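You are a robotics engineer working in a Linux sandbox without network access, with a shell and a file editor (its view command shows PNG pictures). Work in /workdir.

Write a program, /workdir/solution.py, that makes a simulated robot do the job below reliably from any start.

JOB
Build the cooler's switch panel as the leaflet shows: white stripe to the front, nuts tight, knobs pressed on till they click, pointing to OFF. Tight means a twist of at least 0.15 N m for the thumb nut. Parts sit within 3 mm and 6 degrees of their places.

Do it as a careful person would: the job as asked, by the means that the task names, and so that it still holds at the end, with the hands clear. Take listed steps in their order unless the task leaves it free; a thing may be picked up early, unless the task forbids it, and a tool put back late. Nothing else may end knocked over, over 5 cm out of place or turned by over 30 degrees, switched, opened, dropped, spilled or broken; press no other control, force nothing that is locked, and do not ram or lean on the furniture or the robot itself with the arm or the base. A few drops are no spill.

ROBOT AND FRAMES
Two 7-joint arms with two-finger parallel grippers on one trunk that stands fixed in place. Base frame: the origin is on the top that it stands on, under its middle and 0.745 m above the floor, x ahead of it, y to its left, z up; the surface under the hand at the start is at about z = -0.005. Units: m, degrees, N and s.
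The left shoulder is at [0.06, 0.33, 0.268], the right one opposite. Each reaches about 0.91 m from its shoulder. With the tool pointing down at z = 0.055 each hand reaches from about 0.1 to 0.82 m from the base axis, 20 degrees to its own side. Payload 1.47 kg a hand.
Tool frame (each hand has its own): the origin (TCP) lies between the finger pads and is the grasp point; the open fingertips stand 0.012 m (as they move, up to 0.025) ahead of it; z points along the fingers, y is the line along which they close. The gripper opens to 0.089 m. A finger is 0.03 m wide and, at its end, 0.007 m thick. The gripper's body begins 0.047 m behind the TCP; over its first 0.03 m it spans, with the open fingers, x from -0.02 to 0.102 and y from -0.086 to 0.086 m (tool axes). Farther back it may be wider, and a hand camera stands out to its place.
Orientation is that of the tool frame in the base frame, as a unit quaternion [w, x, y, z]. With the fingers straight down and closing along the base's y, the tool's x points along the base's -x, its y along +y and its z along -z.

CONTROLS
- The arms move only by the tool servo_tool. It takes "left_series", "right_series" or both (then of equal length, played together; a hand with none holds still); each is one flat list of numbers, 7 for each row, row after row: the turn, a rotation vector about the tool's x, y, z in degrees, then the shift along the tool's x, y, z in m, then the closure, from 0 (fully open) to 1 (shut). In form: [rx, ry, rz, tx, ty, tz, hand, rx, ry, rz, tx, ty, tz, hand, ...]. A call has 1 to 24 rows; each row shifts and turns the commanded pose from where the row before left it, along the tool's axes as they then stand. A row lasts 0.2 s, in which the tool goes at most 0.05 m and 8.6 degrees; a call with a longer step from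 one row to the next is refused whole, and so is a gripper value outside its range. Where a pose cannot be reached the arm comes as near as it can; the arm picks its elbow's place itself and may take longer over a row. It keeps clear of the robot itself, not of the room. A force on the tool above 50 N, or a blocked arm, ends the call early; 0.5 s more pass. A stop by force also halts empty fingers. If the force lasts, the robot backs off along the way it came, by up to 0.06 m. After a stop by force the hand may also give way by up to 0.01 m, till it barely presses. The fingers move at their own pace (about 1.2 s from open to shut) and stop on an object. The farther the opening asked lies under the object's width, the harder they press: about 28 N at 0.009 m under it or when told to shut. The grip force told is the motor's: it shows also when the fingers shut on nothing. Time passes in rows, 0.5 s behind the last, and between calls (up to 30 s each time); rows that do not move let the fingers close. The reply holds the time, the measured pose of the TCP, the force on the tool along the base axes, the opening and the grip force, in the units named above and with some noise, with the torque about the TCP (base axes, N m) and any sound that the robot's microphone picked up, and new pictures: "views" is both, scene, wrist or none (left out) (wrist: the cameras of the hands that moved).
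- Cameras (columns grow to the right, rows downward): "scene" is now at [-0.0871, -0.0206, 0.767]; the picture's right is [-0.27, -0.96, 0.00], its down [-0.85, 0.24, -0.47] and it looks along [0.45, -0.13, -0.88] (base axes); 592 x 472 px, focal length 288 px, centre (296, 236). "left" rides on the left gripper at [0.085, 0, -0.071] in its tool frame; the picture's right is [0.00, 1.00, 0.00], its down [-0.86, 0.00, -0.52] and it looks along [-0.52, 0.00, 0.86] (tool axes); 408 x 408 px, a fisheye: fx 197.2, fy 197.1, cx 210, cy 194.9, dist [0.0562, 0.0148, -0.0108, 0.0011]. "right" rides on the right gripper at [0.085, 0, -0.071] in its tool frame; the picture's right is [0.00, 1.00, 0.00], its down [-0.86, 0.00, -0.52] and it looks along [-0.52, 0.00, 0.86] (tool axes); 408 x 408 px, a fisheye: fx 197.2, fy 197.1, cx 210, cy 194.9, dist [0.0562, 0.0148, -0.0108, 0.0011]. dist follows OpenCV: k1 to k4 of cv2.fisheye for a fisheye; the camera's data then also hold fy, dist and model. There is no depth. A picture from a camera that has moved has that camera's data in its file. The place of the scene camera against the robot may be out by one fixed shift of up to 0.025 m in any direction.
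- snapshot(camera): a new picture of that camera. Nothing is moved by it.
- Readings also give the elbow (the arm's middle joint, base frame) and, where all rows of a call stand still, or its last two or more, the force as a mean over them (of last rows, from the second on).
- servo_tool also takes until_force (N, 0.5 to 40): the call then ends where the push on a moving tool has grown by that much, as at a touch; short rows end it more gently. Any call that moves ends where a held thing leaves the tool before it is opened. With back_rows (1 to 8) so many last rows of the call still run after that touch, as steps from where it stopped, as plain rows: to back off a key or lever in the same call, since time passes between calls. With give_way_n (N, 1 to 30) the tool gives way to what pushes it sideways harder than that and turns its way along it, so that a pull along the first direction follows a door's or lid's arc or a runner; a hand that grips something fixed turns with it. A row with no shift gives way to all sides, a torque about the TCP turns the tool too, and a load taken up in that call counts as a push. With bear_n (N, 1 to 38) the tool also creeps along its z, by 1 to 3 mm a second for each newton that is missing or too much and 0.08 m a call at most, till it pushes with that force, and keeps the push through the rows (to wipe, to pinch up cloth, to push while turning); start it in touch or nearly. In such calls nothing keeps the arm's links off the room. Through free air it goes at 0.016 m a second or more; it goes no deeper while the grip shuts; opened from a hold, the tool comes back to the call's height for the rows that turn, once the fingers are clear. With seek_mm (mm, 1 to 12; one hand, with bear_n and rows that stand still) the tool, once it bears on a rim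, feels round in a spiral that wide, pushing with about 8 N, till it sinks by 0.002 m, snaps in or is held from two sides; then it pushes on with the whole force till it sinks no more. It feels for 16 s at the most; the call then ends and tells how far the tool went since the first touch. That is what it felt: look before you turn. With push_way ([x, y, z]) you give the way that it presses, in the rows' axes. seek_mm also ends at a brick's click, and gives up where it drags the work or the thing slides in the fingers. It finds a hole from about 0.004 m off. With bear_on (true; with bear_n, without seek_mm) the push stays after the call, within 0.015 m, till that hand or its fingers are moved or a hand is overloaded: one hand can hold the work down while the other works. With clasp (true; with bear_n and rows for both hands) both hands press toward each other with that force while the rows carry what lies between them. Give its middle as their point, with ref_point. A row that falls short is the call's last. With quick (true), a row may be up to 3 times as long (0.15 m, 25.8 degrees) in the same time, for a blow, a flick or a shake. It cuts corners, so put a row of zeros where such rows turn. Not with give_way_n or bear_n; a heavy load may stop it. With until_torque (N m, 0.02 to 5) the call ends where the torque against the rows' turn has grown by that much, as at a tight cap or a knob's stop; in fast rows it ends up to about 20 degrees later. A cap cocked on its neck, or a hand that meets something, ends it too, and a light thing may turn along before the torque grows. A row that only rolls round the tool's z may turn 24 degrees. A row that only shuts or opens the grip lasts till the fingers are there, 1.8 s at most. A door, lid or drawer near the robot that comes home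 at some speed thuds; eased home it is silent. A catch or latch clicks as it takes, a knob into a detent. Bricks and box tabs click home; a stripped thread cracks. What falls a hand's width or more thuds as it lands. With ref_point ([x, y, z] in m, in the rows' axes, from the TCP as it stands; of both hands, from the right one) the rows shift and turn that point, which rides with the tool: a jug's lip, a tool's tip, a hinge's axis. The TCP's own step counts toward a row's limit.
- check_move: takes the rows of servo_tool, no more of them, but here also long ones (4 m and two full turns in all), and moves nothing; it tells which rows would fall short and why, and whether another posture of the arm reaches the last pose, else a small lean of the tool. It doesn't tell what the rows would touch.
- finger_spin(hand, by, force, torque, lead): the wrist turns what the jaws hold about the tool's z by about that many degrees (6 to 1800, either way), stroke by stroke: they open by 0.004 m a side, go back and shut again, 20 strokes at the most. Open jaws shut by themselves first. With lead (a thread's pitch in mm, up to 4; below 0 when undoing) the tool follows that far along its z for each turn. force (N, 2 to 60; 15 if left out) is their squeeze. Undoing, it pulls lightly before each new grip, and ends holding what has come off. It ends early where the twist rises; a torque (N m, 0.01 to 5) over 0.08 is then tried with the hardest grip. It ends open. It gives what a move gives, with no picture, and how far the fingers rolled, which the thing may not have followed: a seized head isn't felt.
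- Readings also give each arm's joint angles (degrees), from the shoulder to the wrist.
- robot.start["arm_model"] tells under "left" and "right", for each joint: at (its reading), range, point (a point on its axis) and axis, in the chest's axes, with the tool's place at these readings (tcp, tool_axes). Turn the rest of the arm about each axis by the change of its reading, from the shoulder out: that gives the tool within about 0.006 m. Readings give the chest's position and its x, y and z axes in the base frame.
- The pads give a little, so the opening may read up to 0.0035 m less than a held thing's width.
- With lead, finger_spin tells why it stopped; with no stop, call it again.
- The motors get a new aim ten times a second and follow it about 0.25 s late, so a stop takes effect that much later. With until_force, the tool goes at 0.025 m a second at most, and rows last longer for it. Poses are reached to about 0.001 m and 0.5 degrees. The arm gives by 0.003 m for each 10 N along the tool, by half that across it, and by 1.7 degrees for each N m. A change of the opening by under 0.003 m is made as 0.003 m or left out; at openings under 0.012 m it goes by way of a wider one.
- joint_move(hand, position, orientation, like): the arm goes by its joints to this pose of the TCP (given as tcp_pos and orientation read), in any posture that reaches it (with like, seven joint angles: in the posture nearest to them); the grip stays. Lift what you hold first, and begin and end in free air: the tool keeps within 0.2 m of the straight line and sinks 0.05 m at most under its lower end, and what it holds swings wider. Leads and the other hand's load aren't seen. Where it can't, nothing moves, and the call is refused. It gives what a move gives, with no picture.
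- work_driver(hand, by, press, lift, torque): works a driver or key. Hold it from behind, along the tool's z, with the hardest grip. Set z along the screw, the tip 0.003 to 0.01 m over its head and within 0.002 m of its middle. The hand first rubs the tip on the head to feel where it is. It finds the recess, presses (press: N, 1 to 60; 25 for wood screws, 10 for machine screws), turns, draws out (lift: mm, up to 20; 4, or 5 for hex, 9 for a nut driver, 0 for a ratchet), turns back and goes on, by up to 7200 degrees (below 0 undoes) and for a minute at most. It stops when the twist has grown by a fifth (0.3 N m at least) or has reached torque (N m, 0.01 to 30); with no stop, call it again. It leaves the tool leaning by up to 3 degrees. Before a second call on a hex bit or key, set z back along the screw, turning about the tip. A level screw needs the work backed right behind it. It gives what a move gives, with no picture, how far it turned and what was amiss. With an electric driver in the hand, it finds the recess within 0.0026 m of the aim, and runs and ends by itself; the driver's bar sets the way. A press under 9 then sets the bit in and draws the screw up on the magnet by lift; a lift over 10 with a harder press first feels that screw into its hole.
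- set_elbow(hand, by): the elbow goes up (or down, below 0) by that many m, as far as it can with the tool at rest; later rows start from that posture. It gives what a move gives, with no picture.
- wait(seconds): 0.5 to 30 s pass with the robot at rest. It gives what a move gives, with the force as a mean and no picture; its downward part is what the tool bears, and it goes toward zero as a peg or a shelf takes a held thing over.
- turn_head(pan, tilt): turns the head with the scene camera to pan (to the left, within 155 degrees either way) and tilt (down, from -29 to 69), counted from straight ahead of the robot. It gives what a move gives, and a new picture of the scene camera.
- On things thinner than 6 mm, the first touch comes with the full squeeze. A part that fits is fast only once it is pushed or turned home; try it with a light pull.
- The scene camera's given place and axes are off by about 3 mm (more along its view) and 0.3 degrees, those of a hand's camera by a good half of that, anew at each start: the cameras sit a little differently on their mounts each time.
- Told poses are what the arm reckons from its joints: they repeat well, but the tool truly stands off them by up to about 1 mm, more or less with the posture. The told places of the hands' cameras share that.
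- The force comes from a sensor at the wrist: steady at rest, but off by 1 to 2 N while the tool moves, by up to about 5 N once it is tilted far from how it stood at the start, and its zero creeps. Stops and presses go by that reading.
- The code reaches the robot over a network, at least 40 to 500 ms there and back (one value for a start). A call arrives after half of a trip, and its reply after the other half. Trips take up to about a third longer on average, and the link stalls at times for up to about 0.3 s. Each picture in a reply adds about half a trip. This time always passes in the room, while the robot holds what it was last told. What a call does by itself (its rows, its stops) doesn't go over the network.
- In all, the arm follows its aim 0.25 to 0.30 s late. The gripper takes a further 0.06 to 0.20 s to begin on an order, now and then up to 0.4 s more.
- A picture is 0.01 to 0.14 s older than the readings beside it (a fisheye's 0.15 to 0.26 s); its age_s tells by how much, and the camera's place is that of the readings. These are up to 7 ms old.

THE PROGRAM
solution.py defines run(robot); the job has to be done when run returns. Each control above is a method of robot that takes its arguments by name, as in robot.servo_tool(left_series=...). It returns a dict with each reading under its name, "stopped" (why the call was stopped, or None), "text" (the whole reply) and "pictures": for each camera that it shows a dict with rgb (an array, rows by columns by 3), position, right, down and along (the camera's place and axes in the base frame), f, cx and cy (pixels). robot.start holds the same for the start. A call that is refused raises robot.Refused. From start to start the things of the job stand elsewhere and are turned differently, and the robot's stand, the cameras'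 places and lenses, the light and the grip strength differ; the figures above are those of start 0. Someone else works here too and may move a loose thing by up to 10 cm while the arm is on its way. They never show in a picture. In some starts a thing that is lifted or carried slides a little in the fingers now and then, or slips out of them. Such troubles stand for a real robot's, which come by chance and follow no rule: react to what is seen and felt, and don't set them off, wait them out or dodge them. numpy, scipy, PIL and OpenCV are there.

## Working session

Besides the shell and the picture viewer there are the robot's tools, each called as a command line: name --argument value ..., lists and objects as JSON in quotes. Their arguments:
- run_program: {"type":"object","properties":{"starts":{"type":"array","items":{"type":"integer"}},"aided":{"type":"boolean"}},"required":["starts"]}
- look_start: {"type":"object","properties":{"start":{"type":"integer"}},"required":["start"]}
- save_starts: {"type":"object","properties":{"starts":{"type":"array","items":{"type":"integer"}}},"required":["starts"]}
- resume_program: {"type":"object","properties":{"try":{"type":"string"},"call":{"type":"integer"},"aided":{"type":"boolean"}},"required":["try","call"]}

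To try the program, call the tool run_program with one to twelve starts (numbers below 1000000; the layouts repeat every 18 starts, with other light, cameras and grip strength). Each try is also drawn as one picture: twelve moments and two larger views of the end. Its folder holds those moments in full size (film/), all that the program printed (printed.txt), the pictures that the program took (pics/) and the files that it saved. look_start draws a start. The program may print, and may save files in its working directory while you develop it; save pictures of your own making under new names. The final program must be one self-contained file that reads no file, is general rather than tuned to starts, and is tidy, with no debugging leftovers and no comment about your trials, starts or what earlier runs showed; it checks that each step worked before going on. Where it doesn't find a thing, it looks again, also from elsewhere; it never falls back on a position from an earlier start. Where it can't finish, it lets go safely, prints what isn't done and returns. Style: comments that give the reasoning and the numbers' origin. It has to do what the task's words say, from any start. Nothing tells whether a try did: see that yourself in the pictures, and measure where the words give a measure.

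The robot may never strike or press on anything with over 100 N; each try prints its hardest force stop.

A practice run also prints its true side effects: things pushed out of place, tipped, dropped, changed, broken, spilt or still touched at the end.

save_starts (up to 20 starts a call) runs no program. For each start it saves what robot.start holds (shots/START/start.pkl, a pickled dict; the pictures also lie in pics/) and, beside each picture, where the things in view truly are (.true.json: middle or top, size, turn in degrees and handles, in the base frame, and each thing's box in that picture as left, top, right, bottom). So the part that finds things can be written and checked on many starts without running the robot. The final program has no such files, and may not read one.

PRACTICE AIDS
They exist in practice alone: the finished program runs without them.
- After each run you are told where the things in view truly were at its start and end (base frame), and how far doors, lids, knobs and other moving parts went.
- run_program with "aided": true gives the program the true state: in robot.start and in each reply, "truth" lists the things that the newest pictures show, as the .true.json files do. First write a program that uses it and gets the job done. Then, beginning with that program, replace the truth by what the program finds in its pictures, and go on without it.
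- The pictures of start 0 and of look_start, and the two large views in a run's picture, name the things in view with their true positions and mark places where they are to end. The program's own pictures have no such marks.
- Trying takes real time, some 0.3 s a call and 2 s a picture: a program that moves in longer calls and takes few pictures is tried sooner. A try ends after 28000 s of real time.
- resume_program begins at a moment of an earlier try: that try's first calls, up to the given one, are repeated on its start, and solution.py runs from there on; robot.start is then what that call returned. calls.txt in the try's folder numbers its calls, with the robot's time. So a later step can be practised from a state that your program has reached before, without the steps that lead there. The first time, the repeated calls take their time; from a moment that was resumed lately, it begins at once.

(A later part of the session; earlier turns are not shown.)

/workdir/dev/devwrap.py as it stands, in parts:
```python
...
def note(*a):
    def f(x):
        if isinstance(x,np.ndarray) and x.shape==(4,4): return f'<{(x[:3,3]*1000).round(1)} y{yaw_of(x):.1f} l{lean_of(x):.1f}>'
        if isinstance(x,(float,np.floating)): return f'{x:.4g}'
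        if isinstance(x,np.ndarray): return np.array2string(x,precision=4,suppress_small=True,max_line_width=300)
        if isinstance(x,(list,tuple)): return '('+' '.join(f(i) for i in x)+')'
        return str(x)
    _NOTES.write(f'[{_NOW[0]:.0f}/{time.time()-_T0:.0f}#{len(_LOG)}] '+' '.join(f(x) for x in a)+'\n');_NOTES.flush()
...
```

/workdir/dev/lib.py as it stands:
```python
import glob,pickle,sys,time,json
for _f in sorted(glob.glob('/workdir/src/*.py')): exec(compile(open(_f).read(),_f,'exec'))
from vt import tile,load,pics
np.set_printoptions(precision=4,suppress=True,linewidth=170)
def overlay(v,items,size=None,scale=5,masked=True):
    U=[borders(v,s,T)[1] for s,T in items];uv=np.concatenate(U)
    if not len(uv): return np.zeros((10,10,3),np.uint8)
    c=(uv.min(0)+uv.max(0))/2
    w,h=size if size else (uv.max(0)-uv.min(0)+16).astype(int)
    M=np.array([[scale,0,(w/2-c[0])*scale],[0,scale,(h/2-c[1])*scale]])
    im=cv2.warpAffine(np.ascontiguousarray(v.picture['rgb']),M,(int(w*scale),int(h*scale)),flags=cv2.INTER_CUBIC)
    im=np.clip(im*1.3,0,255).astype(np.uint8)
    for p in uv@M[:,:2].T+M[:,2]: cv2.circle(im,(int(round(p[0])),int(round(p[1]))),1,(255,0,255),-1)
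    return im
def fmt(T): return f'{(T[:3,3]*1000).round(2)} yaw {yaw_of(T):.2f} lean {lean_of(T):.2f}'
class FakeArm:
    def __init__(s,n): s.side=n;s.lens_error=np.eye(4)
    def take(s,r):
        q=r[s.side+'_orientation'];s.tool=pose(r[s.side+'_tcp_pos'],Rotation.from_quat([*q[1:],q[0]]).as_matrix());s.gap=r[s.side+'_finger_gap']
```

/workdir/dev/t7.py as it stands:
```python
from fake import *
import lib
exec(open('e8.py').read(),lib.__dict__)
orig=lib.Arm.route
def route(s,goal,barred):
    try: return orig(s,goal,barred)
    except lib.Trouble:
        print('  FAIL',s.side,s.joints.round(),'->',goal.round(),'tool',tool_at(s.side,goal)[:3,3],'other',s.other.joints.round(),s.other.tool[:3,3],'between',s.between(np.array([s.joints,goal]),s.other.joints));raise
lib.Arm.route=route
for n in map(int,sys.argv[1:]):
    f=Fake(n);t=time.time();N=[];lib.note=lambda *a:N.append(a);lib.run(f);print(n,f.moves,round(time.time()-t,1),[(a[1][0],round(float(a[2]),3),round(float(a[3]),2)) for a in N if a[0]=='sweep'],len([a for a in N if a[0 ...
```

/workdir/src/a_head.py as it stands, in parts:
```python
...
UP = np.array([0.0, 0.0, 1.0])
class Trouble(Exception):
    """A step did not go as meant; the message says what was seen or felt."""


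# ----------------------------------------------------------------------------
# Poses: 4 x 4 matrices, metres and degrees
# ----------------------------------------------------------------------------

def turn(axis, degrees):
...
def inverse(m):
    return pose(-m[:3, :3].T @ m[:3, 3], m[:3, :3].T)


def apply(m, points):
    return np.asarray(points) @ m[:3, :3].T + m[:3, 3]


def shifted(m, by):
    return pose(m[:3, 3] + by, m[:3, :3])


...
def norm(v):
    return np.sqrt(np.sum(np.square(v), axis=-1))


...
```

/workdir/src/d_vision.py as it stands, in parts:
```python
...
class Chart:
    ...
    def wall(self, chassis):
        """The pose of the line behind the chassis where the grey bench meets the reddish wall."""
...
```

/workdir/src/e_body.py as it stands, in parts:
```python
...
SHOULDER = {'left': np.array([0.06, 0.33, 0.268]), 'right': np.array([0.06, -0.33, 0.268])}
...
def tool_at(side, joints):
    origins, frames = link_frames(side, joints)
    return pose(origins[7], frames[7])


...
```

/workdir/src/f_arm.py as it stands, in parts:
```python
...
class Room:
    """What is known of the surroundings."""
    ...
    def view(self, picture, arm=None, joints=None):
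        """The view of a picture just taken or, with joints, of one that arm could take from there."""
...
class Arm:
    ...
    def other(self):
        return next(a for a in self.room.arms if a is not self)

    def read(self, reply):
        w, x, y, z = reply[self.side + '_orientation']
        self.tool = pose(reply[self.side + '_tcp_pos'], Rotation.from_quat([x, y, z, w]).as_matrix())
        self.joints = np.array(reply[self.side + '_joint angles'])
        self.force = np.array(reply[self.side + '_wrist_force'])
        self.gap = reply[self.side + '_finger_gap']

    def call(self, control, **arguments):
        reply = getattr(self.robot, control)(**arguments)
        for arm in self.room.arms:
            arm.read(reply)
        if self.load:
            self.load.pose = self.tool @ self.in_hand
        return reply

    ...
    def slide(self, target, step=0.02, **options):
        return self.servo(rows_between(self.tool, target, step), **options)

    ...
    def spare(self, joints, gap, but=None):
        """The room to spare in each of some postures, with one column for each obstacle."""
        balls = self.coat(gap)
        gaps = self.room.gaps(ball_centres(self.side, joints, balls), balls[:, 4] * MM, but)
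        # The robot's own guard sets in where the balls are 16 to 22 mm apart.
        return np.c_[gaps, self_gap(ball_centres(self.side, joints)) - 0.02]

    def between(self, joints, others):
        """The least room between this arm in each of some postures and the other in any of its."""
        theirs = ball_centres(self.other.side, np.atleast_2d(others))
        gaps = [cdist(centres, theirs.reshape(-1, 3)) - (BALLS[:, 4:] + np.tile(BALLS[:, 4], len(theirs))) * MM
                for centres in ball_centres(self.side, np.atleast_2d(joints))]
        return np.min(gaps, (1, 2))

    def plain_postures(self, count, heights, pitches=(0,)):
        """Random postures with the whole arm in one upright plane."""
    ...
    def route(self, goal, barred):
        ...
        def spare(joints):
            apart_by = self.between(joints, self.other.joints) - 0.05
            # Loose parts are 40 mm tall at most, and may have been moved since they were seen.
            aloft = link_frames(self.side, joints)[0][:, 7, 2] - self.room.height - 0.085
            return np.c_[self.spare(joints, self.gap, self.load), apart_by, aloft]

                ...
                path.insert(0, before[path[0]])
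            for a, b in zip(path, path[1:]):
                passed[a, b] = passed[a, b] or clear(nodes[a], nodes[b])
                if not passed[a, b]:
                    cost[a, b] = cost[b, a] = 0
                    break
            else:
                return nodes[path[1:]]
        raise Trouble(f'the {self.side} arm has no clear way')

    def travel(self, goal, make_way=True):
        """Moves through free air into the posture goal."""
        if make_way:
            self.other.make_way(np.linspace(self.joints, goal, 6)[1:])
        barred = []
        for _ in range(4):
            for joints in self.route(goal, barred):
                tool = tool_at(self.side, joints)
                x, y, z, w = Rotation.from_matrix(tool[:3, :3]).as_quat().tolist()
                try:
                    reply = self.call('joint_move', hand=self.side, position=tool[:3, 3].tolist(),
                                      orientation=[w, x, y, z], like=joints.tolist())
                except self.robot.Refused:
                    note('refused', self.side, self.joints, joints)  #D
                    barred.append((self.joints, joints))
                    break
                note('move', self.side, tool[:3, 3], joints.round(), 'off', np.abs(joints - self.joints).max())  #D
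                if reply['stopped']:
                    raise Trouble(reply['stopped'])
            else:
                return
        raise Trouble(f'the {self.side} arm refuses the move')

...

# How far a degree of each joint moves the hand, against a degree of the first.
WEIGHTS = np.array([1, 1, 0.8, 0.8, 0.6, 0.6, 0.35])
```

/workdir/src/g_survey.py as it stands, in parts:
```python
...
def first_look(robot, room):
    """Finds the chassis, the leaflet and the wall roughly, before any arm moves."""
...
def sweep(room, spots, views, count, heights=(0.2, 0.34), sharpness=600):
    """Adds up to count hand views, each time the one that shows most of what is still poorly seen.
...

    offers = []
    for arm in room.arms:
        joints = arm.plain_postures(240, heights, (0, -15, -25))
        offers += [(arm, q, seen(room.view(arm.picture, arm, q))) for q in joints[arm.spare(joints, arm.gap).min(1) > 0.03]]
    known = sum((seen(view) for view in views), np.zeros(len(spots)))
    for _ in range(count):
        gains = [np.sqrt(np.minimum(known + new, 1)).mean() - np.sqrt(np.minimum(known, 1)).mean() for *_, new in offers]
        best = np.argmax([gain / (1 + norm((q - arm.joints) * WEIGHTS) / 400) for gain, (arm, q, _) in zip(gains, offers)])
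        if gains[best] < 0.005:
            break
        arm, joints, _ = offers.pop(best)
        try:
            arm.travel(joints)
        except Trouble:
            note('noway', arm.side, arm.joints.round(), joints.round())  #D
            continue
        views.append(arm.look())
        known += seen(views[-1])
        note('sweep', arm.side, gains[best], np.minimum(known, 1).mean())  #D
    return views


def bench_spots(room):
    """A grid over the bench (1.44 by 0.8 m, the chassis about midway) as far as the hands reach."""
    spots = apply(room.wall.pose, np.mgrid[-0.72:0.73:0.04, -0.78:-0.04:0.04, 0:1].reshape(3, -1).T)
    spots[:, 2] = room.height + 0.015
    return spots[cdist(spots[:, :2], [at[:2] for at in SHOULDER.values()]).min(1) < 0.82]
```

View /workdir/runs/004_start7/film.png

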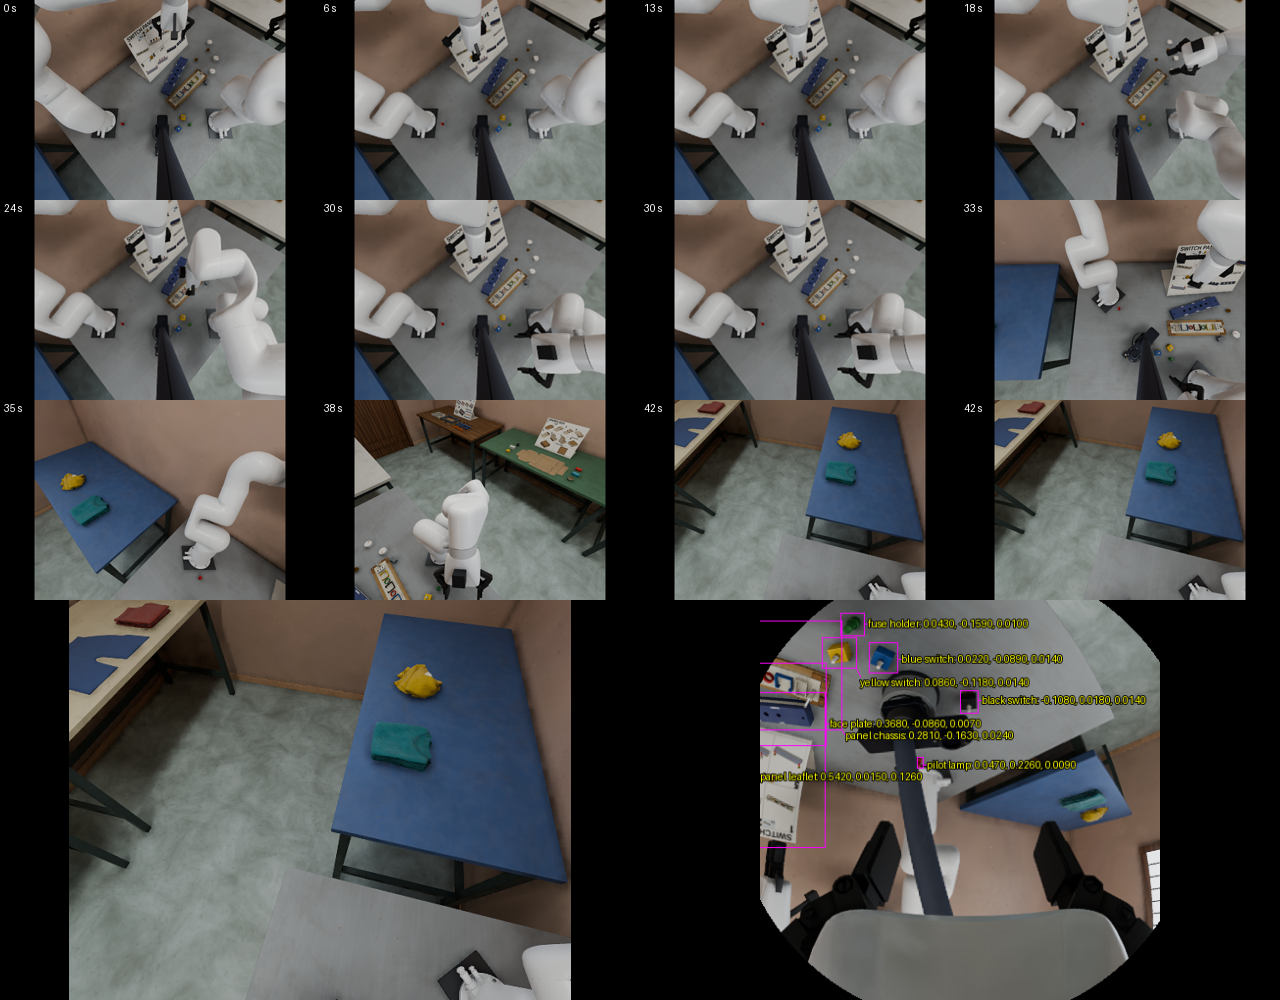

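```bash
cd /workdir && python - <<'EOF'
import re
p='src/f_arm.py';s=open(p).read()
a=s.index("    def travel(self, goal, make_way=True):");b=s.index("# How far a degree")
s=s[:a]+'''    def follow(self, goal):
        """Moves through free air into the posture goal, while the other arm stays put."""
        barred = []
        for _ in range(4):
            for joints in self.route(goal, barred):
                tool = tool_at(self.side, joints)
                x, y, z, w = Rotation.from_matrix(tool[:3, :3]).as_quat().tolist()
                try:
                    reply = self.call('joint_move', hand=self.side, position=tool[:3, 3].tolist(),
                                      orientation=[w, x, y, z], like=joints.tolist())
                except self.robot.Refused:
                    note('refused', self.side, self.joints, joints)  #D
                    barred.append((self.joints, joints))
                    break
                note('move', self.side, tool[:3, 3], joints.round(), 'off', np.abs(joints - self.joints).max())  #D
                if reply['stopped']:
                    raise Trouble(reply['stopped'])
            else:
                return
        raise NoWay(f'the {self.side} arm refuses the move')

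    def travel(self, goal):
        """Moves into the posture goal; the other arm withdraws first if it is in the way."""
        way = np.linspace(self.joints, goal, 6)
        try:
            if self.between(way[1:], self.other.joints).min() < 0.09:
                self.other.withdraw(way, 0.2)
            self.follow(goal)
        except NoWay:
            self.other.withdraw(way, 0.4)
            self.follow(goal)

    def withdraw(self, others, distance):
        """Goes to a nearby posture that keeps that distance from some postures of the other arm."""
        if self.between(self.joints, others)[0] > distance - 0.1:
            return
        joints = self.plain_postures(200, (0.15, 0.35))
        joints = joints[(self.spare(joints, self.gap).min(1) > 0.02) & (self.between(joints, self.other.joints) > 0.07)]
        cost = norm((joints - self.joints) * WEIGHTS) - 2000 * np.minimum(self.between(joints, others), distance)
        for best in np.argsort(cost)[:8]:
            try:
                return self.follow(joints[best])
            except NoWay:
                continue
        raise NoWay(f'the {self.side} arm cannot withdraw')


'''+s[b:]
s=s.replace("raise Trouble(f'the {self.side} arm has no clear way')","raise NoWay(f'the {self.side} arm has no clear way')")
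open(p,'w').write(s)
p='src/a_head.py';s=open(p).read()
s=s.replace('''seen or felt."""

''','''seen or felt."""


class NoWay(Trouble):
    """A move was not begun, because it could not be made safely."""

''',1)
open(p,'w').write(s)
p='src/g_survey.py';s=open(p).read()
s=s.replace("        except Trouble:\n            note('noway'","        except NoWay:\n            note('noway'")
a=s.index("def bench_spots")
s=s[:a]+'''def bench_spots(room, centre, radius):
    """A grid over a round piece of the bench, which is 0.8 m deep, as far as the hands reach."""
    grid = np.mgrid[-1:1:25j, -1:1:25j, 0:1].reshape(3, -1).T
    spots = [*centre[:2], room.height + 0.015] + grid[norm(grid) <= 1] * radius
    depth = -apply(inverse(room.wall.pose), spots)[:, 1]
    reach = cdist(spots[:, :2], [at[:2] for at in SHOULDER.values()]).min(1)
    return spots[(depth > 0.04) & (depth < 0.8) & (reach < 0.85)]
'''
open(p,'w').write(s)
EOF
cat > dev/e8.py <<'EOF'
def run(robot):
    room=Room(robot);first_look(robot,room)
    views=[room.view(a.picture,a) for a in room.arms]
    for a in room.arms: a.slide(shifted(a.tool,max(0.35-a.tool[2,3],0.001)*UP),0.04)
    sweep(room,bench_spots(room,room.chassis.middle,0.5),views,10)
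EOF
cd dev && python t7.py 0 1 2 3 4 5 6 7 8 9 10 11 12 13 14 15 16 17
```

```text
0 12 2.7 [('r', 0.137, 0.43), ('l', 0.105, 0.54), ('r', 0.052, 0.62), ('l', 0.043, 0.68), ('r', 0.021, 0.71), ('l', 0.014, 0.73), ('r', 0.008, 0.74), ('l', 0.007, 0.75)] 0
1 9 2.6 [('l', 0.136, 0.38), ('r', 0.102, 0.49), ('l', 0.056, 0.58), ('r', 0.027, 0.62), ('l', 0.02, 0.66), ('l', 0.015, 0.68), ('r', 0.006, 0.69)] 0
2 7 2.4 [('r', 0.173, 0.41), ('r', 0.114, 0.55), ('l', 0.066, 0.64), ('r', 0.034, 0.69), ('r', 0.018, 0.72), ('l', 0.009, 0.73), ('r', 0.008, 0.74)] 0
3 7 2.4 [('r', 0.184, 0.34), ('l', 0.148, 0.48), ('r', 0.078, 0.6), ('r', 0.035, 0.65), ('l', 0.026, 0.69), ('r', 0.01, 0.71), ('l', 0.008, 0.73)] 0
4 10 2.5 [('r', 0.155, 0.44), ('r', 0.084, 0.55), ('l', 0.055, 0.62), ('r', 0.039, 0.68), ('r', 0.019, 0.71), ('l', 0.012, 0.73), ('r', 0.008, 0.74), ('l', 0.007, 0.75)] 0
  FAIL left [ 59. -63.   0. 155.   0.  73.  48.] -> [140. -35.  -0. 131.  -0.  84. 144.] tool [-0.1699  0.1392  0.3309] other [ -4. -22.  -1. 123.  -0.  79.  67.] [ 0.4242 -0.3603  0.3254] between [0.314  0.3352]
  FAIL left [ 59. -63.   0. 155.   0.  73.  48.] -> [151. -20.  -0. 143.  -0.  57.  17.] tool [-0.2503  0.1606  0.192 ] other [ -4. -22.  -1. 123.  -0.  79.  67.] [ 0.4242 -0.3603  0.3254] between [0.314  0.3535]
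  FAIL left [ 59. -63.   0. 155.   0.  73.  48.] -> [136. -25.  -0. 154.  -0.  51.  70.] tool [-0.1654  0.1087  0.1536] other [ -4. -22.  -1. 123.  -0.  79.  67.] [ 0.4242 -0.3603  0.3254] between [0.314 0.27 ]
  FAIL left [ 59. -63.   0. 155.   0.  73.  48.] -> [158. -23.  -0. 145.  -0.  58.  62.] tool [-0.2576  0.204   0.195 ] other [ -4. -22.  -1. 123.  -0.  79.  67.] [ 0.4242 -0.3603  0.3254] between [0.314  0.3869]
  FAIL left [ 59. -63.   0. 155.   0.  73.  48.] -> [157. -32.  -0. 136.  -0.  76. -84.] tool [-0.2321  0.2036  0.2883] other [ -4. -22.  -1. 123.  -0.  79.  67.] [ 0.4242 -0.3603  0.3254] between [0.314 0.4  ]
  FAIL left [ 59. -63.   0. 155.   0.  73.  48.] -> [153.  -4.  -0. 122.  -0.  62.  41.] tool [-0.339   0.1294  0.2278] other [ -4. -22.  -1. 123.  -0.  79.  67.] [ 0.4242 -0.3603  0.3254] between [0.314  0.3732]
  FAIL left [ 59. -63.   0. 155.   0.  73.  48.] -> [149.   2.   0. 118.  -0.  60.   8.] tool [-0.347   0.0862  0.206 ] other [ -4. -22.  -1. 123.  -0.  79.  67.] [ 0.4242 -0.3603  0.3254] between [0.314  0.3452]
  FAIL left [ 59. -63.   0. 155.   0.  73.  48.] -> [ 145.  -19.   -0.  130.   -0.   68. -134.] tool [-0.2505  0.1141  0.261 ] other [ -4. -22.  -1. 123.  -0.  79.  67.] [ 0.4242 -0.3603  0.3254] between [0.314  0.3352]
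  FAIL left [ 59. -63.   0. 155.   0.  73.  48.] -> [140. -21.  -0. 118.  -0.  83. 131.] tool [-0.2227  0.0931  0.3488] other [ -4. -22.  -1. 123.  -0.  79.  67.] [ 0.4242 -0.3603  0.3254] between [0.314  0.2976]
  FAIL left [ 59. -63.   0. 155.   0.  73.  48.] -> [150. -28.  -0. 131.  -0.  77. -25.] tool [-0.2328  0.1625  0.3016] other [ -4. -22.  -1. 123.  -0.  79.  67.] [ 0.4242 -0.3603  0.3254] between [0.314  0.3769]
  FAIL left [ 59. -63.   0. 155.   0.  73.  48.] -> [146. -10.  -0. 120.  -0.  70.  -3.] tool [-0.2924  0.0964  0.2762] other [ -4. -22.  -1. 123.  -0.  79.  67.] [ 0.4242 -0.3603  0.3254] between [0.314  0.3425]
  FAIL left [ 59. -63.   0. 155.   0.  73.  48.] -> [159. -14.  -0. 137.  -0.  57. 108.] tool [-0.3017  0.192   0.1976] other [ -4. -22.  -1. 123.  -0.  79.  67.] [ 0.4242 -0.3603  0.3254] between [0.314  0.3945]
  FAIL left [ 59. -63.   0. 155.   0.  73.  48.] -> [150.  -3.  -0. 100.  -0.  82. 123.] tool [-0.3429  0.0988  0.3484] other [ -4. -22.  -1. 123.  -0.  79.  67.] [ 0.4242 -0.3603  0.3254] between [0.314  0.3505]
  FAIL left [ 59. -63.   0. 155.   0.  73.  48.] -> [151.   2.   0. 111.  -0.  67. -59.] tool [-0.3603  0.0928  0.2487] other [ -4. -22.  -1. 123.  -0.  79.  67.] [ 0.4242 -0.3603  0.3254] between [0.314  0.3655]
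  FAIL left [ 59. -63.   0. 155.   0.  73.  48.] -> [144.  11.   0.  90.  -0.  78.  95.] tool [-0.3754  0.0178  0.3059] other [ -4. -22.  -1. 123.  -0.  79.  67.] [ 0.4242 -0.3603  0.3254] between [0.314  0.3193]
  FAIL left [ 59. -63.   0. 155.   0.  73.  48.] -> [ 160.    2.    0.  111.   -0.   67. -140.] tool [-0.3925  0.1621  0.2487] other [ -4. -22.  -1. 123.  -0.  79.  67.] [ 0.4242 -0.3603  0.3254] between [0.314  0.4236]
5 9 21.2 [('l', 0.179, 0.4), ('r', 0.103, 0.53), ('r', 0.064, 0.61), ('r', 0.04, 0.68), ('l', 0.023, 0.71), ('l', 0.016, 0.73), ('r', 0.01, 0.75)] 1
  FAIL right [ 58.  -7.   0. 123.   0.  64.  62.] -> [154. -23.   0. 138.   0.  65. -17.] tool [-0.2567 -0.1724  0.2366] other [ -8. -13.   0. 128.   0.  40. -23.] [0.5579 0.3967 0.2982] between [0.2139 0.3803]
  FAIL right [ 58.  -7.   0. 123.   0.  64.  62.] -> [153.  -9.   0. 114.   0.  76. 137.] tool [-0.3244 -0.1312  0.3082] other [ -8. -13.   0. 128.   0.  40. -23.] [0.5579 0.3967 0.2982] between [0.2139 0.3844]
  FAIL right [ 58.  -7.   0. 123.   0.  64.  62.] -> [-131.   12.   -0.  115.    0.   53.   75.] tool [-0.2739 -0.7126  0.1556] other [ -8. -13.   0. 128.   0.  40. -23.] [0.5579 0.3967 0.2982] between [0.2139 0.4722]
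  FAIL right [ 58.  -7.   0. 123.   0.  64.  62.] -> [-134.   12.   -0.  107.    0.   61.  145.] tool [-0.3038 -0.7079  0.1961] other [ -8. -13.   0. 128.   0.  40. -23.] [0.5579 0.3967 0.2982] between [0.2139 0.4717]
  FAIL right [ 58.  -7.   0. 123.   0.  64.  62.] -> [-142.    1.   -0.  101.    0.   79.    9.] tool [-0.3184 -0.6291  0.324 ] other [ -8. -13.   0. 128.   0.  40. -23.] [0.5579 0.3967 0.2982] between [0.2139 0.4703]
  FAIL right [ 58.  -7.   0. 123.   0.  64.  62.] -> [ 158.   16.   -0.  107.    0.   57. -132.] tool [-0.4359 -0.1254  0.17  ] other [ -8. -13.   0. 128.   0.  40. -23.] [0.5579 0.3967 0.2982] between [0.2139 0.4023]
  FAIL right [ 58.  -7.   0. 123.   0.  64.  62.] -> [-145.   10.   -0.  104.    0.   66.   11.] tool [-0.3681 -0.6328  0.2321] other [ -8. -13.   0. 128.   0.  40. -23.] [0.5579 0.3967 0.2982] between [0.2139 0.4698]
  FAIL right [ 58.  -7.   0. 123.   0.  64.  62.] -> [154. -23.   0. 120.   0.  83.  80.] tool [-0.261  -0.1731  0.3478] other [ -8. -13.   0. 128.   0.  40. -23.] [0.5579 0.3967 0.2982] between [0.2139 0.37  ]
  FAIL right [ 58.  -7.   0. 123.   0.  64.  62.] -> [159. -21.   0. 118.   0.  83.  27.] tool [-0.2852 -0.1942  0.35  ] other [ -8. -13.   0. 128.   0.  40. -23.] [0.5579 0.3967 0.2982] between [0.2139 0.4393]
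  FAIL right [ 58.  -7.   0. 123.   0.  64.  62.] -> [159. -14.   0. 137.   0.  57. 108.] tool [-0.3017 -0.192   0.1976] other [ -8. -13.   0. 128.   0.  40. -23.] [0.5579 0.3967 0.2982] between [0.2139 0.4059]
  FAIL right [ 58.  -7.   0. 123.   0.  64.  62.] -> [159. -25.   0. 133.   0.  73. -61.] tool [-0.2644 -0.2026  0.2801] other [ -8. -13.   0. 128.   0.  40. -23.] [0.5579 0.3967 0.2982] between [0.2139 0.4139]
  FAIL right [ 58.  -7.   0. 123.   0.  64.  62.] -> [-127.    7.   -0.  111.    0.   62.   -4.] tool [-0.2439 -0.7325  0.212 ] other [ -8. -13.   0. 128.   0.  40. -23.] [0.5579 0.3967 0.2982] between [0.2139 0.4731]
  FAIL right [ 58.  -7.   0. 123.   0.  64.  62.] -> [-130.    6.   -0.  113.    0.   61.  -33.] tool [-0.2572 -0.7128  0.2098] other [ -8. -13.   0. 128.   0.  40. -23.] [0.5579 0.3967 0.2982] between [0.2139 0.4725]
  FAIL right [ 58.  -7.   0. 123.   0.  64.  62.] -> [-133.    6.   -0.  113.    0.   61.  149.] tool [-0.2805 -0.6922  0.2098] other [ -8. -13.   0. 128.   0.  40. -23.] [0.5579 0.3967 0.2982] between [0.2139 0.4718]
  FAIL right [ 58.  -7.   0. 123.   0.  64.  62.] -> [-136.   16.   -0.  101.    0.   63.   45.] tool [-0.3345 -0.7119  0.202 ] other [ -8. -13.   0. 128.   0.  40. -23.] [0.5579 0.3967 0.2982] between [0.2139 0.4713]
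  FAIL right [ 58.  -7.   0. 123.   0.  64.  62.] -> [156. -29.   0. 134.   0.  75.  59.] tool [-0.2437 -0.1957  0.2867] other [ -8. -13.   0. 128.   0.  40. -23.] [0.5579 0.3967 0.2982] between [0.2139 0.3949]
6 13 25.5 [('r', 0.135, 0.38), ('l', 0.133, 0.53), ('l', 0.052, 0.61), ('r', 0.037, 0.66), ('l', 0.018, 0.69), ('l', 0.012, 0.71), ('l', 0.013, 0.73), ('r', 0.009, 0.74)] 1
  FAIL right [139. -62.  -0. 154.  -0.  73. -46.] -> [ 95.  -9.   0. 116.   0.  73.  28.] tool [0.0255 0.1011 0.2924] other [ 51. -32.  -0. 136.  -0.  76.  84.] [0.259  0.0816 0.2883] between [0.302  0.0819]
  FAIL left [ 35. -35.  -0. 135.  -0.  80.  88.] -> [-156.   14.    0.  102.   -0.   65.   45.] tool [-0.4334  0.5473  0.218 ] other [ 96.  -9.  -1. 116.  -0.  73.  28.] [0.0255 0.1011 0.2924] between [0.0707 0.0932]
  FAIL left [ 35. -35.  -0. 135.  -0.  80.  88.] -> [-140.    5.    0.  102.   -0.   73.  -11.] tool [-0.324   0.6557  0.2801] other [ 96.  -9.  -1. 116.  -0.  73.  28.] [0.0255 0.1011 0.2924] between [0.0707 0.0852]
  FAIL left [ 35. -35.  -0. 135.  -0.  80.  88.] -> [-124.   -3.   -0.  124.   -0.   59.   28.] tool [-0.191   0.6991  0.2047] other [ 96.  -9.  -1. 116.  -0.  73.  28.] [0.0255 0.1011 0.2924] between [0.0707 0.0706]
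  FAIL left [ 35. -35.  -0. 135.  -0.  80.  88.] -> [-156.   12.    0.   88.   -0.   80. -143.] tool [-0.4353  0.5458  0.3134] other [ 96.  -9.  -1. 116.  -0.  73.  28.] [0.0255 0.1011 0.2924] between [0.0707 0.0912]
  FAIL left [ 35. -35.  -0. 135.  -0.  80.  88.] -> [-154.   -3.   -0.  124.   -0.   59.   64.] tool [-0.3426  0.5227  0.2047] other [ 96.  -9.  -1. 116.  -0.  73.  28.] [0.0255 0.1011 0.2924] between [0.0707 0.0736]
  FAIL left [ 35. -35.  -0. 135.  -0.  80.  88.] -> [-147.   -3.   -0.  124.   -0.   59.  -67.] tool [-0.3156  0.5711  0.2047] other [ 96.  -9.  -1. 116.  -0.  73.  28.] [0.0255 0.1011 0.2924] between [0.0707 0.0728]
7 20 11.0 [('l', 0.143, 0.4), ('r', 0.106, 0.52), ('l', 0.047, 0.59), ('l', 0.029, 0.63), ('r', 0.025, 0.67), ('r', 0.018, 0.69), ('r', 0.01, 0.71), ('r', 0.01, 0.73)] 0
  FAIL right [-149.  -56.   -0.  144.   -0.   92.   74.] -> [139. -62.   0. 154.   0.  73. -46.] tool [-0.1263 -0.1674  0.301 ] other [ 35. -56.  -0. 157.  -0.  79. -17.] [0.2353 0.2068 0.2389] between [0.2781 0.378 ]
8 17 6.0 [('r', 0.143, 0.38), ('l', 0.106, 0.5), ('l', 0.059, 0.55), ('r', 0.041, 0.61), ('r', 0.038, 0.66), ('l', 0.018, 0.69), ('r', 0.015, 0.72), ('r', 0.008, 0.73)] 0
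9 9 2.6 [('r', 0.162, 0.39), ('l', 0.127, 0.53), ('l', 0.05, 0.61), ('l', 0.041, 0.68), ('l', 0.015, 0.7), ('r', 0.009, 0.72), ('r', 0.006, 0.72)] 0
10 11 2.5 [('r', 0.154, 0.39), ('l', 0.132, 0.55), ('l', 0.05, 0.63), ('r', 0.037, 0.69), ('l', 0.014, 0.71), ('l', 0.01, 0.73), ('l', 0.006, 0.74)] 0
11 9 2.5 [('l', 0.152, 0.4), ('r', 0.136, 0.55), ('r', 0.057, 0.63), ('l', 0.035, 0.69), ('r', 0.02, 0.72), ('r', 0.01, 0.74), ('l', 0.006, 0.75)] 0
12 12 2.7 [('l', 0.143, 0.35), ('l', 0.08, 0.44), ('r', 0.051, 0.5), ('l', 0.045, 0.57), ('r', 0.029, 0.6), ('r', 0.016, 0.63), ('l', 0.01, 0.64), ('r', 0.006, 0.65)] 0
13 8 2.5 [('r', 0.145, 0.37), ('r', 0.121, 0.51), ('r', 0.043, 0.58), ('l', 0.028, 0.62), ('r', 0.019, 0.65), ('l', 0.007, 0.67)] 0
14 14 3.5 [('l', 0.142, 0.38), ('r', 0.103, 0.52), ('l', 0.055, 0.59), ('r', 0.043, 0.66), ('l', 0.024, 0.69), ('r', 0.015, 0.71), ('r', 0.01, 0.73)] 0
  FAIL right [  40.   -6.    2.  104.    0.   82. -138.] -> [ 141.    3.   -0.  112.    0.   65. -124.] tool [-0.3222 -0.0252  0.2367] other [  48.  -32.  -25.  123.  -13.   87. -154.] [0.384  0.2582 0.3506] between [0.1816 0.3319]
15 10 3.7 [('l', 0.115, 0.41), ('l', 0.085, 0.52), ('l', 0.043, 0.58), ('r', 0.031, 0.63), ('l', 0.022, 0.66), ('l', 0.01, 0.67), ('r', 0.007, 0.69)] 0
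16 9 2.4 [('r', 0.148, 0.4), ('l', 0.113, 0.53), ('l', 0.052, 0.6), ('r', 0.04, 0.67), ('l', 0.019, 0.7), ('l', 0.014, 0.72), ('r', 0.008, 0.73)] 0
17 8 2.5 [('r', 0.165, 0.37), ('l', 0.129, 0.5), ('r', 0.055, 0.59), ('l', 0.037, 0.65), ('r', 0.022, 0.68), ('l', 0.01, 0.7), ('r', 0.008, 0.71)] 0
```

```bash
cd /workdir && python - <<'EOF'
p='src/f_arm.py';s=open(p).read()
a=s.index("        for best in np.argsort(cost)[:8]:");b=s.index("        raise NoWay(f'the {self.side} arm cannot withdraw')")
s=s[:a]+'''        joints = joints[np.argsort(cost)]
        while len(joints):
            try:
                return self.follow(joints[0])
            except NoWay:
                # The mast or the wall bars this swing, and so all wider ones.
                swing = joints[:, 0] - self.joints[0]
                joints = joints[swing * np.sign(swing[0]) < abs(swing[0]) - 15]
'''+s[b:]
open(p,'w').write(s)
p='src/g_survey.py';s=open(p).read()
s=s.replace("""        best = np.argmax([gain / (1 + norm((q - arm.joints) * WEIGHTS) / 400) for gain, (arm, q, _) in zip(gains, offers)])
""","""        # Past 80 degrees of its first joint an arm has to thread by the mast.
        effort = [1 + norm((q - arm.joints) * WEIGHTS) / 400 + (q[0] > 80) for arm, q, _ in offers]
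        best = np.argmax(np.divide(gains, effort))
""")
open(p,'w').write(s)
EOF
cat > dev/mk.sh <<'EOF'
#!/bin/bash
# usage: mk.sh [extra dev files]
cd /workdir; cat src/*.py "$@" dev/devwrap.py > solution.py; python -c "import ast;ast.parse(open('solution.py').read())" && wc -l solution.py
EOF
chmod +x dev/mk.sh; dev/mk.sh dev/e8.py; cd dev; python t7.py 5 6 7 8 15 | cut -c1-200 | tail -20
```

```text
1021 solution.py
5 9 2.4 [('l', 0.179, 0.4), ('r', 0.103, 0.53), ('r', 0.064, 0.61), ('r', 0.04, 0.68), ('l', 0.019, 0.7), ('r', 0.013, 0.72), ('r', 0.008, 0.74), ('r', 0.007, 0.75)] 0
6 9 2.4 [('r', 0.135, 0.38), ('l', 0.133, 0.53), ('l', 0.052, 0.61), ('l', 0.037, 0.66), ('l', 0.018, 0.69), ('l', 0.016, 0.72), ('l', 0.01, 0.73)] 0
  FAIL left [ 63. -47.  -0. 143.  -0.  84. -55.] -> [ 158.  -15.   -0.  130.   -0.   65. -108.] tool [-0.3074  0.1841  0.2414] other [142. -44.  -0. 142.  -0.  81. -96.] [-0.1459 -0.169   0.2945] betw
  FAIL right [142. -44.  -0. 142.  -0.  81. -96.] -> [ -8. -13.   0. 128.   0.  40. -23.] tool [ 0.5579 -0.3967  0.2982] other [ 18. -52.  -0. 154.  -0.  78. -19.] [0.2772 0.2576 0.2469] between [0.36
  FAIL right [ -8. -13.   0. 128.   0.  40. -23.] -> [ 142.  -13.    0.  135.    0.   33. -119.] tool [-0.3246 -0.0297  0.2582] other [ 20. -54.  -0. 159.  -0.  75.  66.] [0.2682 0.2544 0.223 ] betwee
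  FAIL right [ -8. -13.   0. 128.   0.  40. -23.] -> [ 142.  -13.    0.  135.    0.   33. -119.] tool [-0.3246 -0.0297  0.2582] other [ 25. -51.  -0. 165.  -0.  66.  51.] [0.2659 0.2352 0.1774] betwee
7 17 8.2 [('l', 0.143, 0.4), ('r', 0.106, 0.52), ('l', 0.044, 0.59), ('r', 0.028, 0.62), ('r', 0.018, 0.65), ('r', 0.016, 0.68), ('r', 0.017, 0.7), ('l', 0.008, 0.71), ('r', 0.008, 0.73)] 1
8 15 3.1 [('r', 0.143, 0.38), ('l', 0.099, 0.5), ('r', 0.049, 0.56), ('l', 0.038, 0.6), ('r', 0.035, 0.65), ('l', 0.018, 0.67), ('r', 0.026, 0.7), ('r', 0.007, 0.72), ('l', 0.01, 0.73)] 0
15 7 2.5 [('r', 0.114, 0.41), ('l', 0.081, 0.51), ('r', 0.052, 0.58), ('l', 0.027, 0.63), ('l', 0.015, 0.65), ('r', 0.014, 0.67), ('l', 0.005, 0.68)] 0
```

run_program --starts '[0,1,6,7]' --aided true

```text
start 0: the program ran to its end; ended at 35 s after 19 calls; force stops 0; side effects: none; picture: runs/010_start0/film.png
truly, at the start (base frame, m): blue switch middle [0.057, -0.129, 0.015], turned -38.0 degrees; black switch middle [0.157, 0.031, 0.015], turned 91.0 degrees; yellow switch middle [0.215, -0.022, 0.015], turned 100.0 degrees; capacitor middle [0.263, 0.204, 0.006], turned 14.0 degrees; pilot lamp middle [0.139, -0.088, 0.011], turned 14.0 degrees; fuse holder middle [0.125, -0.023, 0.011], turned -141.0 degrees; face plate middle [0.41, -0.101, 0.008], turned -47.0 degrees; thumb nut middle [0.523, -0.268, 0.002], turned 109.0 degrees; thumb nut middle [0.549, -0.355, 0.002], turned 61.0 degrees; pointer knob middle [0.439, -0.429, 0.004], turned -90.0 degrees; pointer knob middle [0.505, -0.527, 0.004], turned -93.0 degrees; pointer knob middle [0.686, -0.517, 0.004], turned -7.0 degrees; panel leaflet middle [0.546, 0.038, 0.128], turned -44.0 degrees;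 panel chassis middle [0.351, -0.242, 0.026], turned -43.0 degrees
truly, at the end (base frame, m): blue switch middle [0.057, -0.129, 0.015], turned -38.0 degrees; black switch middle [0.157, 0.031, 0.015], turned 91.0 degrees; yellow switch middle [0.215, -0.022, 0.015], turned 100.0 degrees; capacitor middle [0.263, 0.204, 0.006], turned 14.0 degrees; pilot lamp middle [0.139, -0.088, 0.011], turned 14.0 degrees; fuse holder middle [0.125, -0.023, 0.011], turned -141.0 degrees; face plate middle [0.41, -0.101, 0.008], turned -47.0 degrees; thumb nut middle [0.523, -0.268, 0.002], turned 109.0 degrees; thumb nut middle [0.549, -0.355, 0.002], turned 61.0 degrees; pointer knob middle [0.439, -0.429, 0.004], turned -90.0 degrees; pointer knob middle [0.505, -0.527, 0.004], turned -93.0 degrees; pointer knob middle [0.686, -0.517, 0.004], turned -7.0 degrees; panel chassis middle [0.351, -0.242, 0.026], turned -43.0 degrees; panel leaflet middle [0.546, 0.038, 0.128], turned -44.0 degrees

start 1: the program ran to its end; ended at 28 s after 16 calls; force stops 0; side effects: none; picture: runs/010_start1/film.png
truly, at the start (base frame, m): blue switch middle [0.124, 0.648, 0.019], turned -55.0 degrees; black switch middle [0.229, 0.69, 0.019], turned 91.0 degrees; yellow switch middle [0.069, 0.541, 0.019], turned 40.0 degrees; capacitor middle [0.084, 0.443, 0.01], turned 104.0 degrees; pilot lamp middle [0.268, 0.626, 0.015], turned 152.0 degrees; fuse holder middle [0.231, 0.738, 0.015], turned 112.0 degrees; face plate middle [0.324, 0.423, 0.012], turned -89.0 degrees; thumb nut middle [0.318, 0.111, 0.006], turned 14.0 degrees; thumb nut middle [0.34, 0.027, 0.006], turned 21.0 degrees; pointer knob middle [0.338, 0.2, 0.008], turned -64.0 degrees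; pointer knob middle [0.241, 0.114, 0.008], turned -104.0 degrees; pointer knob middle [0.18, -0.024, 0.008], turned -67.0 degrees; panel leaflet middle [0.495, 0.221, 0.132], turned -88.0 degrees; panel chassis middle [0.224, 0.33, 0.03], turned -86.0 degrees
truly, at the end (base frame, m): black switch middle [0.229, 0.69, 0.019], turned 91.0 degrees; yellow switch middle [0.069, 0.541, 0.019], turned 40.0 degrees; capacitor middle [0.084, 0.443, 0.01], turned 104.0 degrees; pilot lamp middle [0.268, 0.626, 0.015], turned 152.0 degrees; fuse holder middle [0.231, 0.738, 0.015], turned 112.0 degrees; face plate middle [0.324, 0.423, 0.012], turned -89.0 degrees; thumb nut middle [0.318, 0.111, 0.006], turned 14.0 degrees; thumb nut middle [0.34, 0.027, 0.006], turned 21.0 degrees; pointer knob middle [0.338, 0.2, 0.008], turned -64.0 degrees; pointer knob middle [0.241, 0.114, 0.008], turned -104.0 degrees; pointer knob middle [0.18, -0.024, 0.008], turned -67.0 degrees; panel chassis middle [0.224, 0.33, 0.03], turned -86.0 degrees; panel leaflet middle [0.495, 0.221, 0.132], turned -88.0 degrees

start 6: the program ran to its end; ended at 33 s after 18 calls; force stops 0; side effects: none; picture: runs/010_start6/film.png
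truly, at the start (base frame, m): blue switch middle [0.539, 0.456, 0.017], turned -131.0 degrees; black switch middle [0.68, 0.414, 0.017], turned -121.0 degrees; yellow switch middle [0.456, 0.496, 0.017], turned -144.0 degrees; capacitor middle [0.505, 0.284, 0.008], turned 23.0 degrees; pilot lamp middle [0.435, 0.424, 0.013], turned 75.0 degrees; fuse holder middle [0.602, 0.54, 0.013], turned -54.0 degrees; face plate middle [0.382, 0.032, 0.01], turned 43.0 degrees; thumb nut middle [0.243, 0.01, 0.004], turned -2.0 degrees; thumb nut middle [0.186, -0.062, 0.004], turned -38.0 degrees; pointer knob middle [0.172, 0.219, 0.006], turned -100.0 degrees; pointer knob middle [0.163, 0.008, 0.006], turned 168.0 degrees; pointer knob middle [0.103, -0.024, 0.006], turned -152.0 degrees; panel leaflet middle [0.57, -0.009, 0.13], turned -139.0 degrees; panel chassis middle [0.351, 0.242, 0.028], turned -139.0 degrees
truly, at the end (base frame, m): blue switch middle [0.539, 0.456, 0.017], turned -131.0 degrees; black switch middle [0.68, 0.414, 0.017], turned -121.0 degrees; yellow switch middle [0.456, 0.496, 0.017], turned -144.0 degrees; capacitor middle [0.505, 0.284, 0.008], turned 23.0 degrees; pilot lamp middle [0.435, 0.424, 0.013], turned 75.0 degrees; fuse holder middle [0.602, 0.54, 0.013], turned -54.0 degrees; face plate middle [0.382, 0.032, 0.01], turned 43.0 degrees; thumb nut middle [0.243, 0.01, 0.004], turned -2.0 degrees; thumb nut middle [0.186, -0.062, 0.004], turned -38.0 degrees; pointer knob middle [0.172, 0.219, 0.006], turned -100.0 degrees; pointer knob middle [0.163, 0.008, 0.006], turned 168.0 degrees; pointer knob middle [0.103, -0.024, 0.006], turned -152.0 degrees; panel chassis middle [0.351, 0.242, 0.028], turned -139.0 degrees;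 panel leaflet middle [0.57, -0.009, 0.13], turned -139.0 degrees

start 7: the program ran to its end; ended at 51 s after 28 calls; force stops 0; side effects: none; picture: runs/010_start7/film.png
truly, at the start (base frame, m): blue switch middle [0.022, -0.089, 0.014], turned -43.0 degrees; black switch middle [-0.108, 0.018, 0.014], turned -180.0 degrees; yellow switch middle [0.086, -0.118, 0.014], turned -10.0 degrees; capacitor middle [0.319, -0.29, 0.004], turned -122.0 degrees; pilot lamp middle [0.047, 0.226, 0.009], turned 18.0 degrees; fuse holder middle [0.043, -0.159, 0.01], turned -118.0 degrees; face plate middle [0.368, -0.086, 0.007], turned -27.0 degrees; thumb nut middle [0.5, -0.24, 0.001], turned 50.0 degrees; thumb nut middle [0.586, -0.334, 0.001], turned 70.0 degrees; pointer knob middle [0.402, -0.337, 0.003], turned 19.0 degrees; pointer knob middle [0.51, -0.378, 0.003], turned 177.0 degrees; pointer knob middle [0.656, -0.353, 0.003], turned -13.0 degrees; panel leaflet middle [0.542, 0.015, 0.126], turned -40.0 degrees; panel chassis middle [0.281, -0.163, 0.024], turned -44.0 degrees
truly, at the end (base frame, m): blue switch middle [0.022, -0.089, 0.014], turned -43.0 degrees; black switch middle [-0.108, 0.018, 0.014], turned -180.0 degrees; yellow switch middle [0.086, -0.118, 0.014], turned -10.0 degrees; capacitor middle [0.319, -0.29, 0.004], turned -122.0 degrees; pilot lamp middle [0.047, 0.226, 0.009], turned 18.0 degrees; fuse holder middle [0.043, -0.159, 0.01], turned -118.0 degrees; face plate middle [0.368, -0.086, 0.007], turned -27.0 degrees; thumb nut middle [0.5, -0.24, 0.001], turned 50.0 degrees; thumb nut middle [0.586, -0.334, 0.001], turned 70.0 degrees; pointer knob middle [0.402, -0.337, 0.003], turned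 19.0 degrees; pointer knob middle [0.51, -0.378, 0.003], turned 177.0 degrees; pointer knob middle [0.656, -0.353, 0.003], turned -13.0 degrees; panel leaflet middle [0.542, 0.015, 0.126], turned -40.0 degrees; panel chassis middle [0.281, -0.163, 0.024], turned -44.0 degrees
```

```bash
cd /workdir; ls runs; for d in runs/01*; do echo $d; ls -la --time-style=full-iso $d | grep -E "notes|log|solution"; tail -n 3 $d/notes.txt; done
```

```text
002_start12
003_start7
004_start7
005_start12
006_start12
007_start12
008_start12
009_start12
010_start0
010_start1
010_start6
010_start7
runs/010_start0
-rw-r--r--  1 agent agent 5920781 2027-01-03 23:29:10.684166113 +0000 log.pkl
-rw-r--r--  1 agent agent    1171 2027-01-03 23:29:10.678466295 +0000 notes.txt
-rw-r--r--  1 agent agent   49340 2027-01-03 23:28:41.216794193 +0000 solution.py
[33/28#19] move right [ 0.3243 -0.2834  0.3361] [ 10. -41.   0. 134.   0.  87. 109.] off 0.3108
[34/29#20] sweep right 0.005355 0.7449
[34/29#20] end cpu 2.76
runs/010_start1
-rw-r--r--  1 agent agent 4907182 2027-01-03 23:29:06.902939819 +0000 log.pkl
-rw-r--r--  1 agent agent     990 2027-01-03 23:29:06.898466114 +0000 notes.txt
-rw-r--r--  1 agent agent   49340 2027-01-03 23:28:41.788919256 +0000 solution.py
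[27/24#16] move left [0.1806 0.1185 0.2939] [ 60. -63.  -0. 155.  -0.  73. -36.] off 0.703
[28/25#17] sweep left 0.01687 0.6829
[28/25#17] end cpu 2.837
runs/010_start6
-rw-r--r--  1 agent agent 5415883 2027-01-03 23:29:10.977269270 +0000 log.pkl
-rw-r--r--  1 agent agent    1118 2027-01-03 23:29:10.970466309 +0000 notes.txt
-rw-r--r--  1 agent agent   49340 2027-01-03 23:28:42.297734674 +0000 solution.py
[32/27#18] move left [0.5579 0.3967 0.2982] [ -8. -13.  -0. 128.  -0.  40. -23.] off 0.2227
[32/28#19] sweep left 0.01043 0.7335
[32/28#19] end cpu 2.753
runs/010_start7
-rw-r--r--  1 agent agent 6455760 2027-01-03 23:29:28.388650755 +0000 log.pkl
-rw-r--r--  1 agent agent    2036 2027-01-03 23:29:28.382467141 +0000 notes.txt
-rw-r--r--  1 agent agent   49340 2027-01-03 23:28:42.435408619 +0000 solution.py
[51/44#29] move left [0.2659 0.2352 0.1774] [ 25. -51.  -0. 165.  -0.  66.  51.] off 0.3699
[51/45#29] noway right [ -7. -13.  -1. 128.  -0.  40. -23.] [ 142.  -13.    0.  135.    0.   33. -119.]
[51/45#29] end cpu 8.65
```

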